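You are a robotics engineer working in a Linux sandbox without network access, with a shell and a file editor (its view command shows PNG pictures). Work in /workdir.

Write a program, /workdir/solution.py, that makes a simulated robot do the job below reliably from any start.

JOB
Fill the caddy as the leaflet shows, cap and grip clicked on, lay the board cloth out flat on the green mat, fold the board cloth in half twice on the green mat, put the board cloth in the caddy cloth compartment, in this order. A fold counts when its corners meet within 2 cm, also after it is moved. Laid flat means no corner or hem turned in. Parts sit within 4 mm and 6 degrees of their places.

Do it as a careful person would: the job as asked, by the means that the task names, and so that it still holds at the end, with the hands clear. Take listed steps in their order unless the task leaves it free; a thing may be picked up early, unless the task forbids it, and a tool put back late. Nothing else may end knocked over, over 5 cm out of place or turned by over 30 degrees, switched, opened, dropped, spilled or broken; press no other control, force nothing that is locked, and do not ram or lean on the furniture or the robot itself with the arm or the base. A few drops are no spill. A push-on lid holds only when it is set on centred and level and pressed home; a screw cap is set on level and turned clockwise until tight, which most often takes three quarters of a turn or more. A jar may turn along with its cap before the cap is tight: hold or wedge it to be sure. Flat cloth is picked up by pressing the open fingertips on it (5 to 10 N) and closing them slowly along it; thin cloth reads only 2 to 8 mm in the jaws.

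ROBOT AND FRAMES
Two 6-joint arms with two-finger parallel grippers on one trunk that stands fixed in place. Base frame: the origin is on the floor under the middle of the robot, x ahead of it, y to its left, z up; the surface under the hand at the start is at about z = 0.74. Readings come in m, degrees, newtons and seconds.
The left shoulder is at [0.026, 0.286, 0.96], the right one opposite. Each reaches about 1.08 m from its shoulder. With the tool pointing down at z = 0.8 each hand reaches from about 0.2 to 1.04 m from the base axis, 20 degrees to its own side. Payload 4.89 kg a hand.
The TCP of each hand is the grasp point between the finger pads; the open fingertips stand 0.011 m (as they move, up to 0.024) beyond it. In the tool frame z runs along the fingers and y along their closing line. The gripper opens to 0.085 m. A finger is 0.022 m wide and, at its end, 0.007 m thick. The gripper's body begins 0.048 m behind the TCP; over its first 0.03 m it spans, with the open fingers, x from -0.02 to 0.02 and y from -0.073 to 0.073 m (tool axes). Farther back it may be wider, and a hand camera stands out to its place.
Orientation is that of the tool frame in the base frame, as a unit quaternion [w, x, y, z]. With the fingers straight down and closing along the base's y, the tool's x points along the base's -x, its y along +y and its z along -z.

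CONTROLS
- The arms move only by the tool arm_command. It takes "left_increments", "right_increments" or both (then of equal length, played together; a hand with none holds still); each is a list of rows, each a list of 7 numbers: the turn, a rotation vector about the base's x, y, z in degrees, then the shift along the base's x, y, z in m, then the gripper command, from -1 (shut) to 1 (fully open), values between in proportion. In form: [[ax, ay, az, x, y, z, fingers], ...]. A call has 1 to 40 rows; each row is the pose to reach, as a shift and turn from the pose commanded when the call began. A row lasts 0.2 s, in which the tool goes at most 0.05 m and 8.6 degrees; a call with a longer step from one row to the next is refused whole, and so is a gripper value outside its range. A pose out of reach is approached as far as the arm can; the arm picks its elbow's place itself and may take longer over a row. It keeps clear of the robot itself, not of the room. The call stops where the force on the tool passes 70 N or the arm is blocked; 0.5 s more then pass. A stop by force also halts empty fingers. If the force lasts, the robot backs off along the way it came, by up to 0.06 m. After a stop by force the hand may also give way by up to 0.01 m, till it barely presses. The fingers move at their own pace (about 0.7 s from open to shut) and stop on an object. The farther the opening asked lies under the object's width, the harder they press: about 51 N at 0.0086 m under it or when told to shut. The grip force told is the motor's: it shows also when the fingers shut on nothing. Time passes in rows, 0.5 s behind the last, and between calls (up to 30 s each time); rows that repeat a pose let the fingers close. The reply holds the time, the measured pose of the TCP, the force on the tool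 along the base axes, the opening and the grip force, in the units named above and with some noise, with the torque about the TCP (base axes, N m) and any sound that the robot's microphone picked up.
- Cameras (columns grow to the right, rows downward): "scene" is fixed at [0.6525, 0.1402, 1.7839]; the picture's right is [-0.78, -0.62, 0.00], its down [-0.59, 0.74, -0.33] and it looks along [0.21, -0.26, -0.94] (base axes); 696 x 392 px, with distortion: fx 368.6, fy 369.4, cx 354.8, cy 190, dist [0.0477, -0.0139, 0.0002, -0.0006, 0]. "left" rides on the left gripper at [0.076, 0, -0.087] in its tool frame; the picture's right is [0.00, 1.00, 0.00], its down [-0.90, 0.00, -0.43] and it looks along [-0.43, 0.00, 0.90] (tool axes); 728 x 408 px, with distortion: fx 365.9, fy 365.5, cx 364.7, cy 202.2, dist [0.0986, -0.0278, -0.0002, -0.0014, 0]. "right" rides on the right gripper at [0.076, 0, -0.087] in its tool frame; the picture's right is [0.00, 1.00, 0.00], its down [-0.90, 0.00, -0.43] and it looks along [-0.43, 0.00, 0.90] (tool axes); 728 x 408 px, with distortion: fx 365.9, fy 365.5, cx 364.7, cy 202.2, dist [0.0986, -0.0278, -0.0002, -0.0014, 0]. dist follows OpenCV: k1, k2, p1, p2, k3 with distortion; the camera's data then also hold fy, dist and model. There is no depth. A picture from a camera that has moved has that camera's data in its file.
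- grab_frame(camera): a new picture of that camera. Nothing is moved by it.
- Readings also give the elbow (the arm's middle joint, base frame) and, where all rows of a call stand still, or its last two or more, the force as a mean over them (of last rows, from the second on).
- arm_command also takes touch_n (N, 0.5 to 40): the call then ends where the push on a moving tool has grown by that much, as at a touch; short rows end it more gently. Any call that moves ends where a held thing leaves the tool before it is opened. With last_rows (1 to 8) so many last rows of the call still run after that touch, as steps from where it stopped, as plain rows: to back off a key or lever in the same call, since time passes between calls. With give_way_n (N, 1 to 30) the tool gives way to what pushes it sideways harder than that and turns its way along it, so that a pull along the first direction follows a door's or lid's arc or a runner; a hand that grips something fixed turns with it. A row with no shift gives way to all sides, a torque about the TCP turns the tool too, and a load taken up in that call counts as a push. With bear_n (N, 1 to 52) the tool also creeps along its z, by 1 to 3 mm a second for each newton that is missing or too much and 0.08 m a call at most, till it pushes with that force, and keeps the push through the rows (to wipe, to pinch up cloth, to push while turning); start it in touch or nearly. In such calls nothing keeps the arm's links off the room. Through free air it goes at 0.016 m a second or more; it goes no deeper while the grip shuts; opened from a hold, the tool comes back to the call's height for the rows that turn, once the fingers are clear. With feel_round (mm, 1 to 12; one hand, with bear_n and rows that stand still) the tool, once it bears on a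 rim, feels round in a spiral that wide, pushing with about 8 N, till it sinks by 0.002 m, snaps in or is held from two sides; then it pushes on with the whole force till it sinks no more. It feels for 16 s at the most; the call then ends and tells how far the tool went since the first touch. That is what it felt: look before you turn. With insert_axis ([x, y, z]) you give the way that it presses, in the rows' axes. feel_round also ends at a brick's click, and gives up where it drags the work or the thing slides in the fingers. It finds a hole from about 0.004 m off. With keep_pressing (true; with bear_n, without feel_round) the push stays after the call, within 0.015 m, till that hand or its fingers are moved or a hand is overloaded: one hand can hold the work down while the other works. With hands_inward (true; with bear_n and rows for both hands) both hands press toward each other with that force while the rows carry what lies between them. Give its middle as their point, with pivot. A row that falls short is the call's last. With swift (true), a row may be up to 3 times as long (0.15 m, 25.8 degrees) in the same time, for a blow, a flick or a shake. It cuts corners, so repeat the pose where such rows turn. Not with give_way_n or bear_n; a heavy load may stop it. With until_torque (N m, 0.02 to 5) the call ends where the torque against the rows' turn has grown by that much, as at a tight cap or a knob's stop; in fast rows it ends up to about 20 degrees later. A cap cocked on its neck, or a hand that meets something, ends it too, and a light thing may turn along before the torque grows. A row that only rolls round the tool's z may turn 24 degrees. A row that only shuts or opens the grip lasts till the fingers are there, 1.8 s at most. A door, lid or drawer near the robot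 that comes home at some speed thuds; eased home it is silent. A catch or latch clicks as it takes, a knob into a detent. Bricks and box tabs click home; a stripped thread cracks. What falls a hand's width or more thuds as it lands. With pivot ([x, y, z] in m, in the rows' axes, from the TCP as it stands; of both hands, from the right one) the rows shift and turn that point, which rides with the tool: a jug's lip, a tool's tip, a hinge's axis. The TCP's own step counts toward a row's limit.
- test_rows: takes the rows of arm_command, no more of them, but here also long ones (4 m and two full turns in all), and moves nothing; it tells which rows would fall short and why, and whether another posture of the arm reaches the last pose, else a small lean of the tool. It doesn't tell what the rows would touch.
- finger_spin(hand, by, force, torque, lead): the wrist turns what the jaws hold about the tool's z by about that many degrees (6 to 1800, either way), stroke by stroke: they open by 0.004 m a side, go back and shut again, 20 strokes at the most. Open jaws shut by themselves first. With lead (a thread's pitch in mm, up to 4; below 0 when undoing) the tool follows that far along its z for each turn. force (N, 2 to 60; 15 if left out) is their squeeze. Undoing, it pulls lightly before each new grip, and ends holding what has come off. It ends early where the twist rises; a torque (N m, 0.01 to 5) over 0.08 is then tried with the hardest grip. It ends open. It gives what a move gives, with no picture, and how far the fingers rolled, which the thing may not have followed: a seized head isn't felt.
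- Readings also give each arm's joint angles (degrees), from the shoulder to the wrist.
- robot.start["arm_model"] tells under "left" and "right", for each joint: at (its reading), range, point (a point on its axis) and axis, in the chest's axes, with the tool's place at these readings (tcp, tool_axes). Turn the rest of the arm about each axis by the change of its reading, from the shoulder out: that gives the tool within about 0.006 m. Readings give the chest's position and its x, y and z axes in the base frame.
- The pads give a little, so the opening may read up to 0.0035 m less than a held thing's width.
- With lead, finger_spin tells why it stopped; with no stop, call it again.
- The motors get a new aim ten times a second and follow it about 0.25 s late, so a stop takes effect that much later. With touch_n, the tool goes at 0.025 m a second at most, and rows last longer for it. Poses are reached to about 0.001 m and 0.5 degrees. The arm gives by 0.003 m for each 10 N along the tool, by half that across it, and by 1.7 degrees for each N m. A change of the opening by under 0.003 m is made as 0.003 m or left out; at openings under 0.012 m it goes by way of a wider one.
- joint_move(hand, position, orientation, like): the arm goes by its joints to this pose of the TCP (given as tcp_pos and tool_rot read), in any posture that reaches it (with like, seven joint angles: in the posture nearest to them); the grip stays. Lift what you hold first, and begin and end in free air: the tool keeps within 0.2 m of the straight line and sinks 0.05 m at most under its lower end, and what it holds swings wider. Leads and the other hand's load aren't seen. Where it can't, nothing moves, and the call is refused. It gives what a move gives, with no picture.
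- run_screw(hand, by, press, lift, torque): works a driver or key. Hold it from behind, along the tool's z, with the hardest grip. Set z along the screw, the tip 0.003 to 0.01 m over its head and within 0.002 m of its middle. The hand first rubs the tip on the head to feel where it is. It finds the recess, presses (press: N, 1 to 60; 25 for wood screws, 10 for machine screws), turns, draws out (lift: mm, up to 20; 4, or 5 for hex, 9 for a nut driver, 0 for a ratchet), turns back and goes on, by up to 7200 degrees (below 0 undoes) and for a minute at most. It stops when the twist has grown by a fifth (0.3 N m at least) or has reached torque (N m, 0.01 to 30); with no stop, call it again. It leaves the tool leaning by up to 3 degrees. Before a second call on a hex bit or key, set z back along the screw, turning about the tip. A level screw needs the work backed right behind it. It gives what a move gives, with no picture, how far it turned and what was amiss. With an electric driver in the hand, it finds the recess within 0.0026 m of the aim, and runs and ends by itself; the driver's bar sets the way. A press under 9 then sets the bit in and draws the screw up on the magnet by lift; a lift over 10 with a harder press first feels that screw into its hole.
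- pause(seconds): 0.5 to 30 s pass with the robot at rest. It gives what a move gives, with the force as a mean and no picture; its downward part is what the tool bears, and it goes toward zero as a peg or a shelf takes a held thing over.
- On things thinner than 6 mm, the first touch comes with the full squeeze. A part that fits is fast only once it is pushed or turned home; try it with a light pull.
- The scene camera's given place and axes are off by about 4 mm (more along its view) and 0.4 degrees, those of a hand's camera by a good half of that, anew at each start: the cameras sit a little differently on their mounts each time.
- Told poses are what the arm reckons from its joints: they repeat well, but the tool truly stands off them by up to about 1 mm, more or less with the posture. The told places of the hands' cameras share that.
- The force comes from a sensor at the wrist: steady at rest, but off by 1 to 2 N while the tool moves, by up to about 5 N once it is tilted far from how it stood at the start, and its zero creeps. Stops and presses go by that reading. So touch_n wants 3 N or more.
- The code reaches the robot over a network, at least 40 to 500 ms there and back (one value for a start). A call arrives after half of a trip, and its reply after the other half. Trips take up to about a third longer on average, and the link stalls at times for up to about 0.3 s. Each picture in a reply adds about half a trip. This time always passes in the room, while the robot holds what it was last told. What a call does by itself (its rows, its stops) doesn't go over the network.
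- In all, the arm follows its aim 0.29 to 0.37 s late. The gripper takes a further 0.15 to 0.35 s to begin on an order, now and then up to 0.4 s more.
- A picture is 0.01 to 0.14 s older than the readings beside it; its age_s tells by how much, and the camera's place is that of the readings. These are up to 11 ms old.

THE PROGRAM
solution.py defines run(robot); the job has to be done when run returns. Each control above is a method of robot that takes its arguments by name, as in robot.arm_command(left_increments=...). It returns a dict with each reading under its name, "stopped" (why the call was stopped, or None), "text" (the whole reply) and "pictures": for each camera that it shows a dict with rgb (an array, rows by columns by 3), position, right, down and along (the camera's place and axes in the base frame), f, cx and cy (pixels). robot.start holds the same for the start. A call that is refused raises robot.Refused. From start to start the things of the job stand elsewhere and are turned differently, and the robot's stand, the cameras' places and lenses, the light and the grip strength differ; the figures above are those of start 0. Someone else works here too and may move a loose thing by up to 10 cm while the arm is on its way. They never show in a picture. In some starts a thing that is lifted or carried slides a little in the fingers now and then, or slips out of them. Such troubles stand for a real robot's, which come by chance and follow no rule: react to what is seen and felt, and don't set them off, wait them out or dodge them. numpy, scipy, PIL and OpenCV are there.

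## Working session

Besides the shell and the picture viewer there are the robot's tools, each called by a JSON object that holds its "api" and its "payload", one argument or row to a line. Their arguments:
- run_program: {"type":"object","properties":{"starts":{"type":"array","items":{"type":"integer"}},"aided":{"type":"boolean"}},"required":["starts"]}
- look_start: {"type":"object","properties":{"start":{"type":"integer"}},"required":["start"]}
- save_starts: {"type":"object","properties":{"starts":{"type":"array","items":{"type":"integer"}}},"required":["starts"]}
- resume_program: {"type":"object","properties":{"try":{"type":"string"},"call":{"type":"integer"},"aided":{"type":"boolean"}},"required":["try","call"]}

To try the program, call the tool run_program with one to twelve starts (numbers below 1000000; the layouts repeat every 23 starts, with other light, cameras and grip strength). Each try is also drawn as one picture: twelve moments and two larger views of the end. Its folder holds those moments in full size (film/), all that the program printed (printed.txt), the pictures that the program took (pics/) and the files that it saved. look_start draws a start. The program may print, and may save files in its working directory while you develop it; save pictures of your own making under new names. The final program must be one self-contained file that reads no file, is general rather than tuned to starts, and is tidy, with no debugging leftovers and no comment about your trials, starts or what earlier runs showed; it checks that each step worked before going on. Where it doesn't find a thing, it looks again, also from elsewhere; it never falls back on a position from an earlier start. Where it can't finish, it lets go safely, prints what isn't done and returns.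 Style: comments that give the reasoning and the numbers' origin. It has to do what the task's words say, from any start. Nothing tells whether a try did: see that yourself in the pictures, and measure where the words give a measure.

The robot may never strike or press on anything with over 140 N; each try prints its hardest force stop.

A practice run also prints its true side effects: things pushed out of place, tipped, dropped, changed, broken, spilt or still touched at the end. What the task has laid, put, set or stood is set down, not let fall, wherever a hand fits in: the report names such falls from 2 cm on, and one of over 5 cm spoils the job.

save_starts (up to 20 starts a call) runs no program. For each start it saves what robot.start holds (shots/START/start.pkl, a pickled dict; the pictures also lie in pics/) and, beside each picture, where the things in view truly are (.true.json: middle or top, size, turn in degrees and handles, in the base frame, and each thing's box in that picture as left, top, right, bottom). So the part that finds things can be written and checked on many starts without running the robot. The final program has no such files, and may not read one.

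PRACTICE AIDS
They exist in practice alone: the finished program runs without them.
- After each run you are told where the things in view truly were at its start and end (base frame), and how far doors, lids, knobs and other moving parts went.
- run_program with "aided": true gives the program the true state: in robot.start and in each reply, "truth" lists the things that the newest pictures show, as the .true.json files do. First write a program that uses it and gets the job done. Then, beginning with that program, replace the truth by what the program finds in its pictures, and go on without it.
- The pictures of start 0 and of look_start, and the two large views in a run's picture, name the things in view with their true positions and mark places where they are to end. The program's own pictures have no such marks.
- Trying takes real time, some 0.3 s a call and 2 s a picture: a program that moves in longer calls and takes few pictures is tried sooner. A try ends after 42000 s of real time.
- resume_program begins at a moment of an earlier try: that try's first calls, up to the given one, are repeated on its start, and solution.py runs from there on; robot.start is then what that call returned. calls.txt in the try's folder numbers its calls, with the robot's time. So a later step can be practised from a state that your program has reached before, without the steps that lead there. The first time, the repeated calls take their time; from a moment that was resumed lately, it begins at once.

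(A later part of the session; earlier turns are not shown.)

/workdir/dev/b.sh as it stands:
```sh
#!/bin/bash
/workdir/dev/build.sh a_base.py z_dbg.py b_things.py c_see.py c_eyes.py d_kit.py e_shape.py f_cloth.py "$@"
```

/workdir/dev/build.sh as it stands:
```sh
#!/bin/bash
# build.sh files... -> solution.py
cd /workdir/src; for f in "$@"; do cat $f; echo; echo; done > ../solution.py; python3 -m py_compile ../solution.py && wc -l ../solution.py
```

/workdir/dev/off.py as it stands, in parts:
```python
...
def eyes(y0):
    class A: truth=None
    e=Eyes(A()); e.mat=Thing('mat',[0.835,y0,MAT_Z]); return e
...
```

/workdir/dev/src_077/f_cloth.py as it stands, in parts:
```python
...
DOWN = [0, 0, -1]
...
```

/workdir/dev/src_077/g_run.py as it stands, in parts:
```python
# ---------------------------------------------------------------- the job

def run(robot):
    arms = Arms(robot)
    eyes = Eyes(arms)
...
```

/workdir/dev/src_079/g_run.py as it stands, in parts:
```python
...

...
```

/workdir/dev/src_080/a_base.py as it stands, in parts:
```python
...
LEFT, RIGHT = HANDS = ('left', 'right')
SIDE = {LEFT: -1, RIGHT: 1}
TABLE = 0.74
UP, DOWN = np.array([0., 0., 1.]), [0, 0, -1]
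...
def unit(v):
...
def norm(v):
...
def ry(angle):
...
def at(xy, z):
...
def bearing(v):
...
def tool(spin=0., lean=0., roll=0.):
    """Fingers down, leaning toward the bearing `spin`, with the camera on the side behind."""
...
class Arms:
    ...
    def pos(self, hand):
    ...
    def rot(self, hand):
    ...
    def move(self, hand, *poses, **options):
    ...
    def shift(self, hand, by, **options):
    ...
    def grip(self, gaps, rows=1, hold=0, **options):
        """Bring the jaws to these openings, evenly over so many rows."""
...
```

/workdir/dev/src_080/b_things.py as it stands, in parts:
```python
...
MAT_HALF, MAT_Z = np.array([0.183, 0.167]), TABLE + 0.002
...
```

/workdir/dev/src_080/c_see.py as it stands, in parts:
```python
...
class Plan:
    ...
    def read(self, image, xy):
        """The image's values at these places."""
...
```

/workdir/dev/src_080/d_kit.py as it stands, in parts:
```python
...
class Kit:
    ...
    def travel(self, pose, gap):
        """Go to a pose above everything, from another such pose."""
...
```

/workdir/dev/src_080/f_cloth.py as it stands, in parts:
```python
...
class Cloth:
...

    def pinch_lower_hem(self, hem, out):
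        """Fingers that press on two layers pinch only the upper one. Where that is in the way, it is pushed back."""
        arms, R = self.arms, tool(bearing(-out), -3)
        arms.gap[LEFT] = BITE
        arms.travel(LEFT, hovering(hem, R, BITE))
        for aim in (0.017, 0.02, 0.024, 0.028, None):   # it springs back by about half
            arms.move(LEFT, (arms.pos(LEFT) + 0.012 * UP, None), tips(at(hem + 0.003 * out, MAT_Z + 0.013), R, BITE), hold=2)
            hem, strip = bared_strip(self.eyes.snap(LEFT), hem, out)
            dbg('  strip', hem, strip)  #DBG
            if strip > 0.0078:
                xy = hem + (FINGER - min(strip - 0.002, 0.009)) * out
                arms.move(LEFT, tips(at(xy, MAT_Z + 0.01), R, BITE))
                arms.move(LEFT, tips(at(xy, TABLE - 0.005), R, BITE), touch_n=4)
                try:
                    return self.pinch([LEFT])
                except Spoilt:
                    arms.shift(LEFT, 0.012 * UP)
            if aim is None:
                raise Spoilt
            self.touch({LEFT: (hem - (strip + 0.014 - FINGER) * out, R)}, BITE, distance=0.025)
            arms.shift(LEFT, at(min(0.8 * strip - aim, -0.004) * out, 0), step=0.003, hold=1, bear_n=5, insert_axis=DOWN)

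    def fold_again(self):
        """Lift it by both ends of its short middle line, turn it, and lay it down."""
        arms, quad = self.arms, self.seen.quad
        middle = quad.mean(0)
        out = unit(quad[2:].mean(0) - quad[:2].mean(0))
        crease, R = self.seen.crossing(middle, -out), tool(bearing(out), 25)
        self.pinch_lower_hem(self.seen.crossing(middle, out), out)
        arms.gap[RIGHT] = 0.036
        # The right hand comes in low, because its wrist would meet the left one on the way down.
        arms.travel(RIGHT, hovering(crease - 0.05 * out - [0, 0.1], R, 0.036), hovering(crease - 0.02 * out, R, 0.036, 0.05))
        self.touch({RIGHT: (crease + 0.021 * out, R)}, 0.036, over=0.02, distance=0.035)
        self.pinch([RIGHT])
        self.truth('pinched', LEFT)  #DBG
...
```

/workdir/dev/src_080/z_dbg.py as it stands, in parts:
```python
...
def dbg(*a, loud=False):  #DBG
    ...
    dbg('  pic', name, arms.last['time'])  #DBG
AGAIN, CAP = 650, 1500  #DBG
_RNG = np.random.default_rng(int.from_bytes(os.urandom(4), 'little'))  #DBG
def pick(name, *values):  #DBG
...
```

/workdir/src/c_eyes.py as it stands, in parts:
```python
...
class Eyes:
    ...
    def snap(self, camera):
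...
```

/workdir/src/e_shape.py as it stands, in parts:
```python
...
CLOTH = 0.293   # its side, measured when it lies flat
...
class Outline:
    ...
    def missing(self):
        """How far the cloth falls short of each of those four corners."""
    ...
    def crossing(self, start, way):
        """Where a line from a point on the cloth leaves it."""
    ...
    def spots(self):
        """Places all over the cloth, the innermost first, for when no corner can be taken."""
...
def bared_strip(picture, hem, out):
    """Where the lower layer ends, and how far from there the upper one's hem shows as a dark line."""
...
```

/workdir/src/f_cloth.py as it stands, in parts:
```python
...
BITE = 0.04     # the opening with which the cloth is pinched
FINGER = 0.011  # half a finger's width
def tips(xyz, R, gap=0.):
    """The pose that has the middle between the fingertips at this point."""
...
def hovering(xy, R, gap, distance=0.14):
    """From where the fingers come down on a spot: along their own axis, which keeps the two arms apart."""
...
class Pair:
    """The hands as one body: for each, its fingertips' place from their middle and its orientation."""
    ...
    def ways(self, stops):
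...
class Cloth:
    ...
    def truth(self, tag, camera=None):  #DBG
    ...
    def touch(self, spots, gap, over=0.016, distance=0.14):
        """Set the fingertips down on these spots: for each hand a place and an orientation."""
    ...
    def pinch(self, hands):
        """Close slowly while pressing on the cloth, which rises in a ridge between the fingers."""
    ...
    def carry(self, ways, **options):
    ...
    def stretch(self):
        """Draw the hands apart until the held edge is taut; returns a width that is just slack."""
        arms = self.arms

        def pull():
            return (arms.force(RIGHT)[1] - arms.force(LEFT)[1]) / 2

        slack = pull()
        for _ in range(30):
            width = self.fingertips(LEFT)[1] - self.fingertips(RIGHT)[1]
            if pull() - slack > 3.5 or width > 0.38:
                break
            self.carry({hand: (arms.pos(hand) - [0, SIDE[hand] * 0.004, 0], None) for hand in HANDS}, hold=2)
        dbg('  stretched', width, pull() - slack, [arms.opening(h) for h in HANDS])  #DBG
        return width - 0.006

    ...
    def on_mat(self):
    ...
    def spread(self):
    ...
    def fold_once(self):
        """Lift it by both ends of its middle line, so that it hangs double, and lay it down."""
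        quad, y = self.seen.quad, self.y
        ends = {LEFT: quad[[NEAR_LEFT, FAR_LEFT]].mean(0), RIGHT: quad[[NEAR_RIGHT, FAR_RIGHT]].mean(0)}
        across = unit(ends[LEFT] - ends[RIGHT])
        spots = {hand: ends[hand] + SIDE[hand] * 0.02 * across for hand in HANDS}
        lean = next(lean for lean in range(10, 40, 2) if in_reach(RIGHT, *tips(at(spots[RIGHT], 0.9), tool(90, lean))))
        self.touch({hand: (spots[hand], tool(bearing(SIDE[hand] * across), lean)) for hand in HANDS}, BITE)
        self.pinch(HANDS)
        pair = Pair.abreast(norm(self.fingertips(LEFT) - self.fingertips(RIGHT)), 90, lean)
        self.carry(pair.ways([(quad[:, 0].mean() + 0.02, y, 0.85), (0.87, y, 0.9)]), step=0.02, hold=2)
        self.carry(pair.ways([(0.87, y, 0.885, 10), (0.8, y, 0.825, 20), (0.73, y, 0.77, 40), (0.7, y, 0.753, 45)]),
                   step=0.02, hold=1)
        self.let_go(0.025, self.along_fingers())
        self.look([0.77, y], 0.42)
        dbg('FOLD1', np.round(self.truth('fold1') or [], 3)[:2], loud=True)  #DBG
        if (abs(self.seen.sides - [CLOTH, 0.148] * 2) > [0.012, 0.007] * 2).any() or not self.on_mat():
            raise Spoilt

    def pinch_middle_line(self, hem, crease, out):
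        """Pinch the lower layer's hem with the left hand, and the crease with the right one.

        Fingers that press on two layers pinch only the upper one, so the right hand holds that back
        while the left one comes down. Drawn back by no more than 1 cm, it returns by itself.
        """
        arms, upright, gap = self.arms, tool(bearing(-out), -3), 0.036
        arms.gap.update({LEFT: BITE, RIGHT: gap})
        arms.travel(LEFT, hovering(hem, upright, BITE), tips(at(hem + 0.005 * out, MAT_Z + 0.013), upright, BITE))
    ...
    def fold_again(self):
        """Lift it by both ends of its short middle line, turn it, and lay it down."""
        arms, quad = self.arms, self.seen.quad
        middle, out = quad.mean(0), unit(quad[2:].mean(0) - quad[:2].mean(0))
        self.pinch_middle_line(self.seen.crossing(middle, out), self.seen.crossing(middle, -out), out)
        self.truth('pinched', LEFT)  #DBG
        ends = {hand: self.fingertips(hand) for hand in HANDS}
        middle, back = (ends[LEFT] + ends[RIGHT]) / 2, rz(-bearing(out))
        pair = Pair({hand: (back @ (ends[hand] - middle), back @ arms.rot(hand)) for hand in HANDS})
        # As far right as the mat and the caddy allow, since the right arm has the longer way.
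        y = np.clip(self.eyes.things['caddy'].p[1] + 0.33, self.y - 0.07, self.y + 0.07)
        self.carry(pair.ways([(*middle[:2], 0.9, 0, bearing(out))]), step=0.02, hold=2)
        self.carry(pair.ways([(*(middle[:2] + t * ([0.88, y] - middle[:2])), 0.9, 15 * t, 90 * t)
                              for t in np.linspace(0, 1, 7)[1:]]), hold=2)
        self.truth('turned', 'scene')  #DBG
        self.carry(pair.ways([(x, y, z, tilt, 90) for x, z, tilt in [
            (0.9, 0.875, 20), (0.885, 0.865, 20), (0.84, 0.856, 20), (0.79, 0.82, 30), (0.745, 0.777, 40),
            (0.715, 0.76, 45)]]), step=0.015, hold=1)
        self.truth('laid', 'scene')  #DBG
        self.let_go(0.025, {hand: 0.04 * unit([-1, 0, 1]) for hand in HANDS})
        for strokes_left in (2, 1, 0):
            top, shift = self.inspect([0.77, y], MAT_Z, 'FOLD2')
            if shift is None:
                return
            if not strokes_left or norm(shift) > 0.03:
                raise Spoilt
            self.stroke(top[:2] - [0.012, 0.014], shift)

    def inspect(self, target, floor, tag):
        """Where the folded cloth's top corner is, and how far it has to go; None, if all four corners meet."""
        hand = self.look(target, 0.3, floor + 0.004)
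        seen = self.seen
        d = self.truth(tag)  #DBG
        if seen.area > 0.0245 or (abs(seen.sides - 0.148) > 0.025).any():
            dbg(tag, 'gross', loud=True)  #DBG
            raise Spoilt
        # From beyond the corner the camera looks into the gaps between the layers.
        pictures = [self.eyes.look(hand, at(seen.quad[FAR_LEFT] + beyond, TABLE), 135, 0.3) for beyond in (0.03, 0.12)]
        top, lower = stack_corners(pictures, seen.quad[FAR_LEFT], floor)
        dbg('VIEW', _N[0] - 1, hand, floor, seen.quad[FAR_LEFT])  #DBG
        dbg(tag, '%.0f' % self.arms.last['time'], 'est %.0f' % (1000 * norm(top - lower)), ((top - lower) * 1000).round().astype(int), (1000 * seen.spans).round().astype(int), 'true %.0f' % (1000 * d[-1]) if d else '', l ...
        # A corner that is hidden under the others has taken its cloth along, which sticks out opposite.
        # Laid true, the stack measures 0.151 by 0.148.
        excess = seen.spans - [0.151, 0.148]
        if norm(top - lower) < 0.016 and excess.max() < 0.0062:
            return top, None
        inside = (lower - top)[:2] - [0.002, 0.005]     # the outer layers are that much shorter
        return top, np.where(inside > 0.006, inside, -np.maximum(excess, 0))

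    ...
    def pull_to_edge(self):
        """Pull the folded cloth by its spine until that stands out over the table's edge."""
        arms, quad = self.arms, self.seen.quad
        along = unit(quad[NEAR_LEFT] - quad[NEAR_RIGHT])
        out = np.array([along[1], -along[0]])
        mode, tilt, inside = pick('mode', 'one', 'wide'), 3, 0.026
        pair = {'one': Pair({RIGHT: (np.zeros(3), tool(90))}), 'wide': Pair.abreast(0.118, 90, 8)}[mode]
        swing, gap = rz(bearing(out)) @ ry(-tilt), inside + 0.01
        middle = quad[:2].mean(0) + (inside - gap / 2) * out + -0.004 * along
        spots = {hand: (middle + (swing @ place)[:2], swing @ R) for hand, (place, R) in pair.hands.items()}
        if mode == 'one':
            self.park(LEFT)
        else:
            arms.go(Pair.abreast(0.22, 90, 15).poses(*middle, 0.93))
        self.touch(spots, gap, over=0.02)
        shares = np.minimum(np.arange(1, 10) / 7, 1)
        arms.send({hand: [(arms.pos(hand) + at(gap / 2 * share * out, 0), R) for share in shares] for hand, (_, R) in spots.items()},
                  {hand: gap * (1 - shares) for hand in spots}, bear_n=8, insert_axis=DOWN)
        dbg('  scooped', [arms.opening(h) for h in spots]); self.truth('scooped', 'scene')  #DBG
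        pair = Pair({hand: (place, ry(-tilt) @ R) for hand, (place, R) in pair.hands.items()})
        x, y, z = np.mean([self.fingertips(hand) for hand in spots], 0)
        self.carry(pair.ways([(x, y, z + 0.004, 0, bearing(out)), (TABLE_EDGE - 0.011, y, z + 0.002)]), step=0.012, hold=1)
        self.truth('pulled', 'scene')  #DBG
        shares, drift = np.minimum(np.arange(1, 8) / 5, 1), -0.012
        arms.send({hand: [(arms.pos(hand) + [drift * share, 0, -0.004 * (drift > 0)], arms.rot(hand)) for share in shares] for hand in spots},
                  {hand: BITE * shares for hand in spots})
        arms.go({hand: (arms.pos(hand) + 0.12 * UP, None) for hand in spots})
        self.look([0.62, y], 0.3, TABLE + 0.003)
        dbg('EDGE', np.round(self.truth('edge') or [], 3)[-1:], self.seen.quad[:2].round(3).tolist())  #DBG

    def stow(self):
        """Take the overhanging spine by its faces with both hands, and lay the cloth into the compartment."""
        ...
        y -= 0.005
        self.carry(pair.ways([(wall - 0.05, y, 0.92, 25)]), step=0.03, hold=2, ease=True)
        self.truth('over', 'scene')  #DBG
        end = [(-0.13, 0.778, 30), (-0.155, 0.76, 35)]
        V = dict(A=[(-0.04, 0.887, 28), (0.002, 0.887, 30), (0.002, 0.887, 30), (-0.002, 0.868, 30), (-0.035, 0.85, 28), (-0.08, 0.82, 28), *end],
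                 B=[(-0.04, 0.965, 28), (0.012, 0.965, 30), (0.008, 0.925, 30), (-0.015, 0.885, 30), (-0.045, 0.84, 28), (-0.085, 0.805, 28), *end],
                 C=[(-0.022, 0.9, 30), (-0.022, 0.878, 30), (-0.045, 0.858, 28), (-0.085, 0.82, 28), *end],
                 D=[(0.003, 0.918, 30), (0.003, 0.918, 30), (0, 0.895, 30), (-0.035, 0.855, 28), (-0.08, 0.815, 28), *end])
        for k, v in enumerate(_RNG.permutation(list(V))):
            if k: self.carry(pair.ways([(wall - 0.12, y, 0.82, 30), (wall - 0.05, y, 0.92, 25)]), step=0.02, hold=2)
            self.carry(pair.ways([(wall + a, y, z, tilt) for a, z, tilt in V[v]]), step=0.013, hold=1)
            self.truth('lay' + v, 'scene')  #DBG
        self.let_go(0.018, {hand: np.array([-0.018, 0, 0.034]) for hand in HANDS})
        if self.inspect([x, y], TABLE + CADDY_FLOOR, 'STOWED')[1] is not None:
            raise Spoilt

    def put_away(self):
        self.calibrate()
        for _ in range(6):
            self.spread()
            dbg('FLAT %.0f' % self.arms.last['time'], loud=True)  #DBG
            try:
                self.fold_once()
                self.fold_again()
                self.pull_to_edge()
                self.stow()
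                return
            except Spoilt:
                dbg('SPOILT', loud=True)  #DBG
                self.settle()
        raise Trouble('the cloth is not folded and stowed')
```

```bash
cd /workdir; cat src/a_base.py
```

```text
"""Fill the board-care caddy, then spread, fold and stow the board cloth.

Lengths are in metres, angles in degrees, forces in newtons, all in the base frame.
A pose is a pair (position, rotation matrix).
"""
import re
from collections import namedtuple
from itertools import permutations, product

import cv2
import numpy as np
from scipy.optimize import linear_sum_assignment
from scipy.spatial.transform import Rotation
np.set_printoptions(precision=4, suppress=True, linewidth=170)  #DBG

LEFT, RIGHT = HANDS = ('left', 'right')
SIDE = {LEFT: -1, RIGHT: 1}
TABLE = 0.74
UP, DOWN = np.array([0., 0., 1.]), [0, 0, -1]


class Trouble(Exception):
    """A step that did not work, even after it was tried again."""


# ---------------------------------------------------------------- geometry

def unit(v):
    v = np.asarray(v, float)
    return v / np.maximum(np.linalg.norm(v, axis=-1, keepdims=True), 1e-12)


def norm(v):
    return np.linalg.norm(v, axis=-1)


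def turn(vector):
    return Rotation.from_rotvec(vector, degrees=True).as_matrix()


def turn_of(R):
    return Rotation.from_matrix(R).as_rotvec(degrees=True)


def rx(angle):
    return turn(np.multiply.outer(angle, [1., 0., 0.]))


def ry(angle):
    return turn(np.multiply.outer(angle, [0., 1., 0.]))


def rz(angle):
    return turn(np.multiply.outer(angle, UP))


def at(xy, z):
    return np.array([xy[0], xy[1], z], float)


def bearing(v):
    return np.degrees(np.arctan2(v[1], v[0]))


def heading(angle):
    return np.array([np.cos(np.radians(angle)), np.sin(np.radians(angle))])


def wrap(angle, period=360):
    return (angle + period / 2) % period - period / 2


def grid(*axes):
    """Every combination of the given values, one to a row."""
    return np.stack(np.meshgrid(*axes, indexing='ij'), -1).reshape(-1, len(axes)).astype(float)


def tool(spin=0., lean=0., roll=0.):
    """Fingers down, leaning toward the bearing `spin`, with the camera on the side behind."""
    return rz(spin) @ ry(-np.asarray(lean)) @ rx(roll) @ np.diag([-1., 1., -1.])


# ---------------------------------------------------------------- the arms' shape

# From robot.start["arm_model"]: the first joints stand here, upper arm and forearm span 0.817,
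# the wrist is set off by 0.134 and 0.1, and the TCP lies 0.242 beyond it.
BASE = {LEFT: np.array([0.06, 0.42, 0.96]), RIGHT: np.array([0.06, -0.42, 0.96])}
MAX_STRETCH, MAX_ROLL = 0.806, 172
CAMERA, SIGHT = np.array([0.076, 0., -0.087]), unit([-0.43, 0., 0.90])
OPEN = 0.085


def wrist(hand, p, z):
    """The wrist's centre, the normal of the arm's plane and the middle wrist joint's axis."""
    centre = p - 0.242 * z
    d = centre - BASE[hand]
    offset = np.arcsin(np.minimum(0.134 / np.hypot(d[..., 0], d[..., 1]), 1))
    swing = np.arctan2(d[..., 1], d[..., 0]) - SIDE[hand] * offset
    normal = np.stack([-np.sin(swing), np.cos(swing), 0 * swing], -1)
    return centre, normal, unit(np.cross(z, normal))


def posture(hand, p, R):
    """How far the arm is stretched, and how far its last joint is rolled."""
    z, x = R[..., 2], R[..., 0]
    centre, normal, axis = wrist(hand, p, z)
    stretch = norm(centre - 0.1 * axis - SIDE[hand] * 0.134 * normal - BASE[hand])
    return stretch, np.degrees(np.arctan2((np.cross(axis, x) * z).sum(-1), -(axis * x).sum(-1)))


def in_reach(hand, p, R):
    stretch, roll = posture(hand, p, R)
    return (stretch < MAX_STRETCH) & (abs(roll) < MAX_ROLL)


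def rolled(hand, p, z, roll):
    """The orientation that has its fingers along z and the last joint at that roll."""
    x = turn(-z * roll) @ -wrist(hand, p, z)[2]
    return np.stack([x, np.cross(z, x), z], -1)


def tip(gap):
    """How far the fingertips stand beyond the TCP: they swing on 57 mm links, 11 to 24.5 mm."""
    return -0.0323 + np.sqrt(0.057 ** 2 - (gap / 2 - 0.005) ** 2)


def clearance(hand, p, R, gap, balls):
    """For each pose, the least room between the hand or forearm and the balls (x, y, z, radius)."""
    if not len(balls):
        return np.ones(len(p))
    X = balls[:, :3].astype(np.float32)
    q = ((X - p[:, None]) @ R).astype(np.float32)
    q[..., 1] = abs(q[..., 1])

    def box(low, high):
        return norm(np.maximum(np.maximum(np.float32(low) - q, q - np.float32(high)), 0))

    def link(a, b):
        d, e = X - a[:, None], (b - a)[:, None]
        share = np.clip((d * e).sum(-1) / (e * e).sum(-1), 0, 1)
        return norm(d - share[..., None] * e) - 0.045

    centre, normal, axis = wrist(hand, p, R[..., 2])
    bend = centre - 0.1 * axis
    forearm = bend - SIDE[hand] * 0.134 * normal
    barrel = np.hypot(np.maximum(norm(q[..., :2]) - 0.039, 0),
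                      np.maximum(abs(q[..., 2] + 0.18) - 0.105, 0))
    room = np.min([box([-0.011, gap / 2, -0.03], [0.011, gap / 2 + 0.012, tip(gap)]),  # fingers
                   box([-0.02, 0, -0.08], [0.02, gap / 2 + 0.03, -0.03]),              # knuckles
                   box([0.03, 0, -0.125], [0.10, 0.022, -0.07]),                       # camera
                   box([-0.056, 0, -0.128], [0, 0.018, -0.084]),                       # plug box
                   barrel, link(centre + 0.02 * axis, bend), link(bend, forearm),
                   link(forearm, forearm + 0.2 * unit(BASE[hand] - forearm))], 0)
    return (room - balls[:, 3]).min(1)


def lowest(p, R, gap):
    """The height of the hand's lowest point."""
    corners = np.vstack([grid([-0.011, 0.011], [-gap / 2 - 0.007, gap / 2 + 0.007], [tip(gap)]),
                         grid([-0.02, 0.02], [-gap / 2 - 0.03, gap / 2 + 0.03], [-0.03]),
                         grid([-0.056, 0.10], [-0.022, 0.022], [-0.075]),
                         grid([-0.04, 0.04], [-0.04, 0.04], [-0.08, -0.28])])
    return p[..., 2] + (R[..., 2, :] @ corners.T).min(-1)


# ---------------------------------------------------------------- moving

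class Arms:
    """Moves to poses in the base frame, on top of the robot's rows of increments."""

    def __init__(self, robot):
        self.robot, self.last = robot, robot.start
        self.gap = {hand: OPEN for hand in HANDS}   # the openings asked for
        self.heard = ''
        self.rest = {}      # the rows that a stop has left over

    def pos(self, hand):
        return np.array(self.last[hand + '_tcp_pos'])

    def rot(self, hand):
        return Rotation.from_quat(np.roll(self.last[hand + '_tool_rot'], -1)).as_matrix()

    def pose(self, hand):
        return self.pos(hand), self.rot(hand)

    def opening(self, hand):
        return self.last[hand + '_finger_gap']

    def force(self, hand):
        return np.array(self.last.get(hand + '_mean force', self.last[hand + '_force']))

    def torque(self, hand):
        return np.array(self.last[hand + '_wrist_torque'])

    def send(self, paths, gaps=None, **options):
        """Play one pose to a row for each hand. True if every row was reached."""
        gaps, done = gaps or {}, 0
        count = len(next(iter(paths.values())))
        finished = True
        while done < count and finished:
            rows = {}
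            for hand, path in paths.items():
                p0, R0 = self.pose(hand)
                rows[hand] = []
                for k in range(done, min(done + 40, count)):
                    swing = turn_of(path[k][1] @ R0.T)
                    if norm(swing) > 165:   # a rotation vector would jump at half a turn
                        break
                    gap = gaps[hand][k] if hand in gaps else self.gap[hand]
                    rows[hand].append([*map(float, swing), *map(float, path[k][0] - p0),
                                       float(np.clip(2 * gap / OPEN - 1, -1, 1))])
            size = min(map(len, rows.values()))
            self.last = self.robot.arm_command(
                **{hand + '_increments': rows[hand][:size] for hand in rows}, **options)
            stop = re.search(r'row (\d+)', self.last['stopped'] or '')
            done += int(stop[1]) - 1 if stop else size
            self.heard += ''.join(line for line in self.last['text'].splitlines() if 'heard' in line)
            finished = not self.last['stopped'] and 'out of reach' not in self.last['text']
            self.tell(options)  #DBG
        self.gap.update({hand: gaps[hand][-1] for hand in gaps})
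        self.rest = {hand: path[done:] for hand, path in paths.items()}
        return finished

    def tell(self, options):  #DBG
        for l in self.last['text'].split('\n'):  #DBG
            if 'force on the tool changed' in l or ('touch_n' in options and 'touch' in l and 'sound' not in l): continue  #DBG
            if any(w in l for w in ('reach', 'sound', 'heard', 'stopped', 'click', 'went', 'left the', 'meet')): dbg('   !', self.last['time'], l[:230])  #DBG

    def go(self, ways, step=0.045, hold=0, ease=False, **options):
        """Move each hand through its poses in straight lines, `step` to a row.

        The last joint's roll is blended, so that it never winds past its end. `hold` rows of
        standing still follow. An orientation of None keeps the one before.
        """
        ways = {hand: [way] if isinstance(way, tuple) else way for hand, way in ways.items()}
        paths = {hand: [] for hand in ways}
        now = {hand: self.pose(hand) for hand in ways}
        for leg in zip(*ways.values()):
            goal = {hand: (np.array(p, float), now[hand][1] if R is None else R)
                    for hand, (p, R) in zip(ways, leg)}
            rolls = {hand: (posture(hand, *now[hand])[1], posture(hand, *goal[hand])[1])
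                     for hand in ways}
            count = 1
            for hand in ways:
                length = norm(goal[hand][0] - now[hand][0])
                swing = np.degrees(np.arccos(min(1, now[hand][1][:, 2] @ goal[hand][1][:, 2])))
                # A row may turn by 8.6 degrees; the arm's own swing adds to the roll.
                count = max(count, length / step,
                            (abs(rolls[hand][1] - rolls[hand][0]) + swing) / 7.5 + 15 * length)
            count = int(np.ceil(count * (1.5 if ease else 1)))
            for hand in ways:
                (p0, R0), (p1, R1), (roll0, roll1) = now[hand], goal[hand], rolls[hand]
                for t in np.arange(1, count + 1) / count:
                    t = t * t * (3 - 2 * t) if ease else t
                    p, z = p0 + t * (p1 - p0), unit(R0[:, 2] + t * (R1[:, 2] - R0[:, 2]))
                    paths[hand].append((p, rolled(hand, p, z, roll0 + t * (roll1 - roll0))))
            now = goal
        return self.send({hand: path + path[-1:] * hold for hand, path in paths.items()}, **options)

    def move(self, hand, *poses, **options):
        return self.go({hand: list(poses)}, **options)

    def travel(self, hand, *poses):
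        """Move through free air, and come to rest."""
        if not self.move(hand, *poses, hold=1) and self.last['stopped']:
            raise Trouble(f'the {hand} hand was stopped on its way')

    def shift(self, hand, by, **options):
        return self.move(hand, (self.pos(hand) + by, None), **options)

    def grip(self, gaps, rows=1, hold=0, **options):
        """Bring the jaws to these openings, evenly over so many rows."""
        steps = {hand: [*np.linspace(self.gap[hand], gap, rows + 1)[1:], *[gap] * hold]
                 for hand, gap in gaps.items()}
        return self.send({hand: [self.pose(hand)] * (rows + hold) for hand in gaps}, steps, **options)

    def picture(self, camera):
        reply = self.robot.grab_frame(camera=camera)
        self.truth = reply.get('truth')  #DBG
        keep(self, reply['pictures'][camera], camera)  #DBG
        return reply['pictures'][camera]
```

```bash
cd /workdir; for s in 46 47 61 64; do grep -B3 -A7 "^FLAT" runs/085_start$s/log.txt | grep -v "pic v" | awk '/^--/{if(p)print buf; buf="";p=0;next} {buf=buf"\n"$0} /^FOLD1/{split($0,a,/[][ ]+/); if(a[3]+0>0.015)p=1} END{if(p)print buf}' | grep -v "TRUE fold1" | cut -c1-200; done
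```

```text
TRUE look 1066 [[0.67, 0.211, 0.743], [0.964, 0.203, 0.75], [0.96, -0.089, 0.744], [0.664, -0.084, 0.743]] open 1.0000 top 0.7500 pairs [292, 294, 295, 296, 415, 417]
  seen area 0.0853 quad [[0.661, -0.084], [0.665, 0.208], [0.957, 0.203], [0.956, -0.086]] sides [292 292 290 294] missing [5 5 0 1]
FLAT 1066
  pinched [('left', [0.8107, 0.1854, 0.7443], 0.0019), ('right', [0.8094, -0.0646, 0.7451], 0.0019)]
TRUE look 1096 [[0.826, 0.209, 0.743], [0.849, 0.197, 0.749], [0.831, -0.099, 0.745], [0.836, -0.086, 0.743]] open 0.5100 top 0.7560 pairs [14, 27, 283, 295, 297, 308]
  seen area 0.0433 quad [[0.69, -0.089], [0.704, 0.203], [0.848, 0.206], [0.835, -0.099]] sides [293 145 305 145] missing [0 1 9 5]
FOLD1 [0.014 0.027]
SPOILT

TRUE look 1345 [[0.668, 0.21, 0.743], [0.962, 0.203, 0.749], [0.959, -0.09, 0.745], [0.663, -0.085, 0.743]] open 1.0000 top 0.7490 pairs [293, 294, 295, 296, 415, 418]
  seen area 0.0856 quad [[0.659, -0.083], [0.663, 0.208], [0.957, 0.204], [0.953, -0.086]] sides [292 293 290 295] missing [5 4 1 1]
FLAT 1345
  pinched [('left', [0.81, 0.1866, 0.7447], 0.0067), ('right', [0.8072, -0.064, 0.7453], 0.0019)]
  pinched [('left', [0.81, 0.1864, 0.7448], 0.0016), ('right', [0.807, -0.064, 0.7454], 0.0019)]
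TRUE look 1383 [[0.821, 0.213, 0.743], [0.851, 0.199, 0.749], [0.833, -0.098, 0.744], [0.835, -0.083, 0.743]] open 0.5200 top 0.7550 pairs [15, 34, 283, 296, 298, 311]
  seen area 0.0437 quad [[0.693, -0.088], [0.701, 0.206], [0.849, 0.208], [0.835, -0.097]] sides [295 149 305 142] missing [1 0 9 3]
FOLD1 [0.015 0.034]

TRUE look 969 [[0.964, -0.04, 0.744], [0.962, 0.254, 0.743], [0.667, 0.258, 0.743], [0.667, -0.036, 0.744]] open 1.0000 top 0.7490 pairs [294, 294, 295, 297, 414, 421]
  seen area 0.0859 quad [[0.666, -0.035], [0.665, 0.257], [0.96, 0.257], [0.958, -0.037]] sides [292 295 294 292] missing [2 3 5 1]
FLAT 969
  pinched [('left', [0.8144, 0.2359, 0.7455], 0.0025), ('right', [0.8135, -0.0154, 0.7442], 0.0025)]
TRUE look 1006 [[0.833, -0.04, 0.744], [0.832, 0.254, 0.743], [0.78, 0.274, 0.746], [0.836, -0.019, 0.743]] open 0.5200 top 0.7710 pairs [21, 56, 273, 294, 298, 318]
  seen area 0.0439 quad [[0.69, -0.038], [0.685, 0.263], [0.833, 0.26], [0.836, -0.038]] sides [301 149 298 146] missing [1 9 9 3]
FOLD1 [0.021 0.056]

TRUE look 1127 [[0.663, -0.04, 0.744], [0.666, 0.254, 0.747], [0.963, 0.253, 0.744], [0.961, -0.039, 0.744]] open 1.0000 top 0.7510 pairs [292, 294, 297, 298, 416, 419]
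  seen area 0.0862 quad [[0.662, -0.041], [0.666, 0.255], [0.956, 0.253], [0.959, -0.038]] sides [296 290 292 297] missing [4 3 1 2]
FLAT 1127
  pinched [('left', [0.8115, 0.234, 0.7446], 0.002), ('right', [0.8118, -0.0192, 0.7444], 0.0025)]
TRUE look 1160 [[0.827, -0.043, 0.743], [0.836, 0.25, 0.743], [0.822, 0.262, 0.746], [0.834, -0.034, 0.745]] open 0.5000 top 0.7570 pairs [12, 19, 284, 293, 296, 305]
  seen area 0.0434 quad [[0.685, -0.039], [0.688, 0.257], [0.833, 0.261], [0.832, -0.041]] sides [296 145 302 146] missing [ 0  2 13  6]
FOLD1 [0.012 0.019]

TRUE look 1136 [[0.672, -0.044, 0.743], [0.67, 0.251, 0.743], [0.964, 0.252, 0.743], [0.968, -0.046, 0.745]] open 1.0000 top 0.7480 pairs [294, 295, 296, 298, 416, 421]
  seen area 0.0858 quad [[0.671, -0.042], [0.672, 0.25], [0.961, 0.252], [0.967, -0.043]] sides [292 289 295 296] missing [4 2 2 1]
FLAT 1136
  pinched [('left', [0.8168, 0.2302, 0.745], 0.0025), ('right', [0.8201, -0.0225, 0.744], 0.0025)]
TRUE look 1168 [[0.831, -0.038, 0.743], [0.834, 0.255, 0.746], [0.816, 0.264, 0.744], [0.834, -0.033, 0.746]] open 0.5100 top 0.7580 pairs [7, 20, 288, 293, 298, 302]
  seen area 0.0429 quad [[0.688, -0.036], [0.691, 0.26], [0.835, 0.261], [0.834, -0.038]] sides [296 144 298 145] missing [1 4 8 4]
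FOLD1 [0.007 0.02 ]

TRUE look 1486 [[0.667, -0.043, 0.743], [0.668, 0.249, 0.743], [0.961, 0.255, 0.743], [0.964, -0.041, 0.743]] open 1.0000 top 0.7520 pairs [292, 293, 296, 297, 414, 419]
  seen area 0.0868 quad [[0.666, -0.041], [0.665, 0.254], [0.956, 0.257], [0.963, -0.038]] sides [294 291 296 297] missing [3 7 2 3]
FLAT 1486
  pinched [('left', [0.8108, 0.2354, 0.7443], 0.0019), ('right', [0.8149, -0.0188, 0.7448], 0.0019)]
TRUE look 1522 [[0.832, -0.043, 0.743], [0.82, 0.238, 0.746], [0.833, 0.255, 0.744], [0.834, -0.04, 0.744]] open 0.5100 top 0.7520 pairs [4, 21, 278, 281, 295, 298]
  seen area 0.0433 quad [[0.689, -0.038], [0.688, 0.255], [0.834, 0.258], [0.835, -0.041]] sides [294 146 299 146] missing [0 1 5 3]
FOLD1 [0.004 0.021]
```

```bash
cd /workdir; cp -r src dev/src_085; cat > dev/x.py <<'EOF'
import re
s=open('/workdir/src/f_cloth.py').read()
a=s.index('    def pinch_middle_line'); b=s.index("        self.truth('pinched', LEFT)")
s=s[:a]+'''    def pinch_lower_hem(self, hem, out):
        """Fingers that press on two layers pinch only the upper one. Where that is in the way, it is pushed back."""
        arms, R = self.arms, tool(bearing(-out), -3)
        arms.gap[LEFT] = BITE
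        arms.travel(LEFT, hovering(hem, R, BITE))
        for aim in (pick('aim', 0.014, 0.017), 0.018, 0.021, 0.025, None):   # it springs back by about half
            arms.move(LEFT, (arms.pos(LEFT) + 0.012 * UP, None), tips(at(hem + 0.003 * out, MAT_Z + 0.013), R, BITE), hold=2)
            hem, strip = bared_strip(self.eyes.snap(LEFT), hem, out)
            dbg('  strip', hem, strip); self.truth('bared')  #DBG
            if 0.0068 < strip < 0.02:
                xy = hem + (FINGER - min(strip - 0.0015, 0.009)) * out
                arms.move(LEFT, tips(at(xy, MAT_Z + 0.01), R, BITE))
                arms.move(LEFT, tips(at(xy, TABLE - 0.005), R, BITE), touch_n=4)
                try:
                    return self.pinch([LEFT])
                except Spoilt:
                    arms.grip({LEFT: BITE}, rows=2)
            if aim is None or strip >= 0.02:
                raise Spoilt
            self.touch({LEFT: (hem - (strip + 0.014 - FINGER) * out, R)}, BITE, distance=0.025)
            arms.shift(LEFT, at(min(0.8 * strip - aim, -0.004) * out, 0), step=0.003, hold=1, bear_n=5, insert_axis=DOWN)

    def fold_again(self):
        """Lift it by both ends of its short middle line, turn it, and lay it down."""
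        arms, quad = self.arms, self.seen.quad
        middle, out = quad.mean(0), unit(quad[2:].mean(0) - quad[:2].mean(0))
        crease, R = self.seen.crossing(middle, -out), tool(bearing(out), 25)
        self.pinch_lower_hem(self.seen.crossing(middle, out), out)
        arms.gap[RIGHT] = 0.036
        # The right hand comes in low, because its wrist would meet the left one on the way down.
        arms.travel(RIGHT, hovering(crease - 0.05 * out - [0, 0.1], R, 0.036), hovering(crease - 0.02 * out, R, 0.036, 0.05))
        self.touch({RIGHT: (crease + 0.021 * out, R)}, 0.036, over=0.02, distance=0.035)
        self.pinch([RIGHT])
'''+s[b:]
s=s.replace('''        pair = Pair({hand: (back @ (ends[hand] - middle), back @ arms.rot(hand)) for hand in HANDS})
        # As far''','''        close = pick('close', -0.004, 0.0, 0.005, 0.01)
        pair = Pair({hand: (back @ (ends[hand] - middle) + [SIDE[hand] * close / 2, 0, 0], ry(-SIDE[hand] * 80 * max(close, 0)) @ back @ arms.rot(hand)) for hand in HANDS})
        # As far''')
a=s.index('        for strokes_left in (2, 1, 0):'); b=s.index('    def inspect')
s=s[:a]+'''        top, shift = self.inspect([0.77, y], MAT_Z, 'FOLD2')
        if shift is not None and norm(shift) > 0.02:
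            raise Spoilt

'''+s[b:]
s=s.replace('''        if (abs(self.seen.sides - [CLOTH, 0.148] * 2) > [0.012, 0.007] * 2).any() or not self.on_mat():''',
'''        whole = abs(self.seen.sides - [CLOTH, 0.148] * 2) < [0.012, 0.007] * 2
        if not (whole.all() and self.seen.missing[2:].max() < 0.0075 and self.on_mat()):''')
s=s.replace("mode, tilt, inside = pick('mode', 'one', 'wide'), 3, 0.026","mode, tilt, inside = pick('mode', 'one', 'wide'), pick('tilt', 0, 4, 10), pick('inside', 0.02, 0.026)\n        ahead, force = pick('ahead', 0.0, 0.004), pick('force', 4, 8)")
s=s.replace("at(gap / 2 * share * out, 0), R) for share in shares] for hand, (_, R) in spots.items()},\n                  {hand: gap * (1 - shares) for hand in spots}, bear_n=8,","at((gap / 2 + ahead) * share * out, 0), R) for share in shares] for hand, (_, R) in spots.items()},\n                  {hand: gap * (1 - shares) for hand in spots}, bear_n=force,")
s=s.replace("np.minimum(np.arange(1, 8) / 5, 1), -0.012","np.minimum(np.arange(1, 8) / 5, 1), pick('drift', -0.012, -0.003)")
s=s.replace('''        for k, v in enumerate(_RNG.permutation(list(V))):
            if k: self.carry(pair.ways([(wall - 0.12, y, 0.82, 30), (wall - 0.05, y, 0.92, 25)]), step=0.02, hold=2)
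            self.carry(pair.ways([(wall + a, y, z, tilt) for a, z, tilt in V[v]]), step=0.013, hold=1)
            self.truth('lay' + v, 'scene')  #DBG
''','''        v = pick('lay', 'B', 'C')
        self.carry(pair.ways([(wall + a, y, z, tilt) for a, z, tilt in V[v]]), step=0.013, hold=1)
        self.truth('lay' + v, 'scene')  #DBG
''')
s=s.replace("for _ in range(6):\n            self.spread()","for _ in range(30):\n            self.spread()").replace("                self.stow()\n                return\n","                self.stow()\n                dbg('ACCEPTED', loud=True)  #DBG\n                if LOOP: continue  #DBG\n                return\n")
s=s.replace("dbg('FLAT %.0f' % self.arms.last['time'], loud=True)","dbg('FLAT %.0f' % self.arms.last['time'])").replace("dbg('SPOILT', loud=True)","dbg('SPOILT')").replace("3)[:2], loud=True)","3)[:2])").replace("dbg(tag, 'gross', loud=True)","dbg(tag, 'gross')").replace("if d else '', loud=True)","if d else '')").replace("dbg('ACCEPTED', loud=True)","dbg('ACCEPTED')")
open('/workdir/src/f_cloth.py','w').write(s)
EOF
python3 dev/x.py; sed -i 's/^AGAIN, CAP = 650, 1500/LOOP, CAP = True, 3300/' src/z_dbg.py; grep -n "AGAIN" src/[a-g]*.py; sed -n '/^class Kit/,$p' src/d_kit.py | sed -n '/def see_caddy/,/^    def /p;/def park_caddy/,$p'
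```

```text
    def see_caddy(self):
        """Look at the block from the compartment's side, where the pens hide least of it."""
        caddy = self.things['caddy']
        self.arms.gap[RIGHT] = OPEN
        picture = self.eyes.look(RIGHT, caddy.place([0, 0.12, CADDY_TOP]), np.clip(wrap(caddy.yaw + 90), -90, 90), 0.3)
        if not self.eyes.check('caddy', picture):
            self.eyes.find('caddy')

    def draw_caddy_near(self):
    def park_caddy(self):
        """Slide the caddy off the mat and turn its compartment toward the robot."""
        y = self.eyes.mat.p[1]
        # Any farther right than -0.3, the left hand would not reach into the compartment.
        goal, free = (0.755, max(y - 0.4, -0.3), -90), (0.73, y - 0.365)     # there it can turn without touching
        for _ in range(5):
            caddy = self.things['caddy']
            off = wrap(goal[2] - caddy.yaw)
            if norm(caddy.p[:2] - goal[:2]) < 0.008 and abs(off) < 2.5:
                return
            yaw = caddy.yaw + np.clip(off, -100, 100)   # the wrist cannot follow a half turn
            stops = [(free[0], caddy.p[1], caddy.yaw), (*free, caddy.yaw), (*free, yaw)] if abs(off) > 6 else [
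                (goal[0], caddy.p[1], yaw)]
            self.slide_caddy(stops + [goal] * int(abs(off) <= 100))
        raise Trouble('the caddy is not off the mat')
```

```bash
cd /workdir; dev/b.sh g_run.py
```

```text
2265 ../solution.py
```

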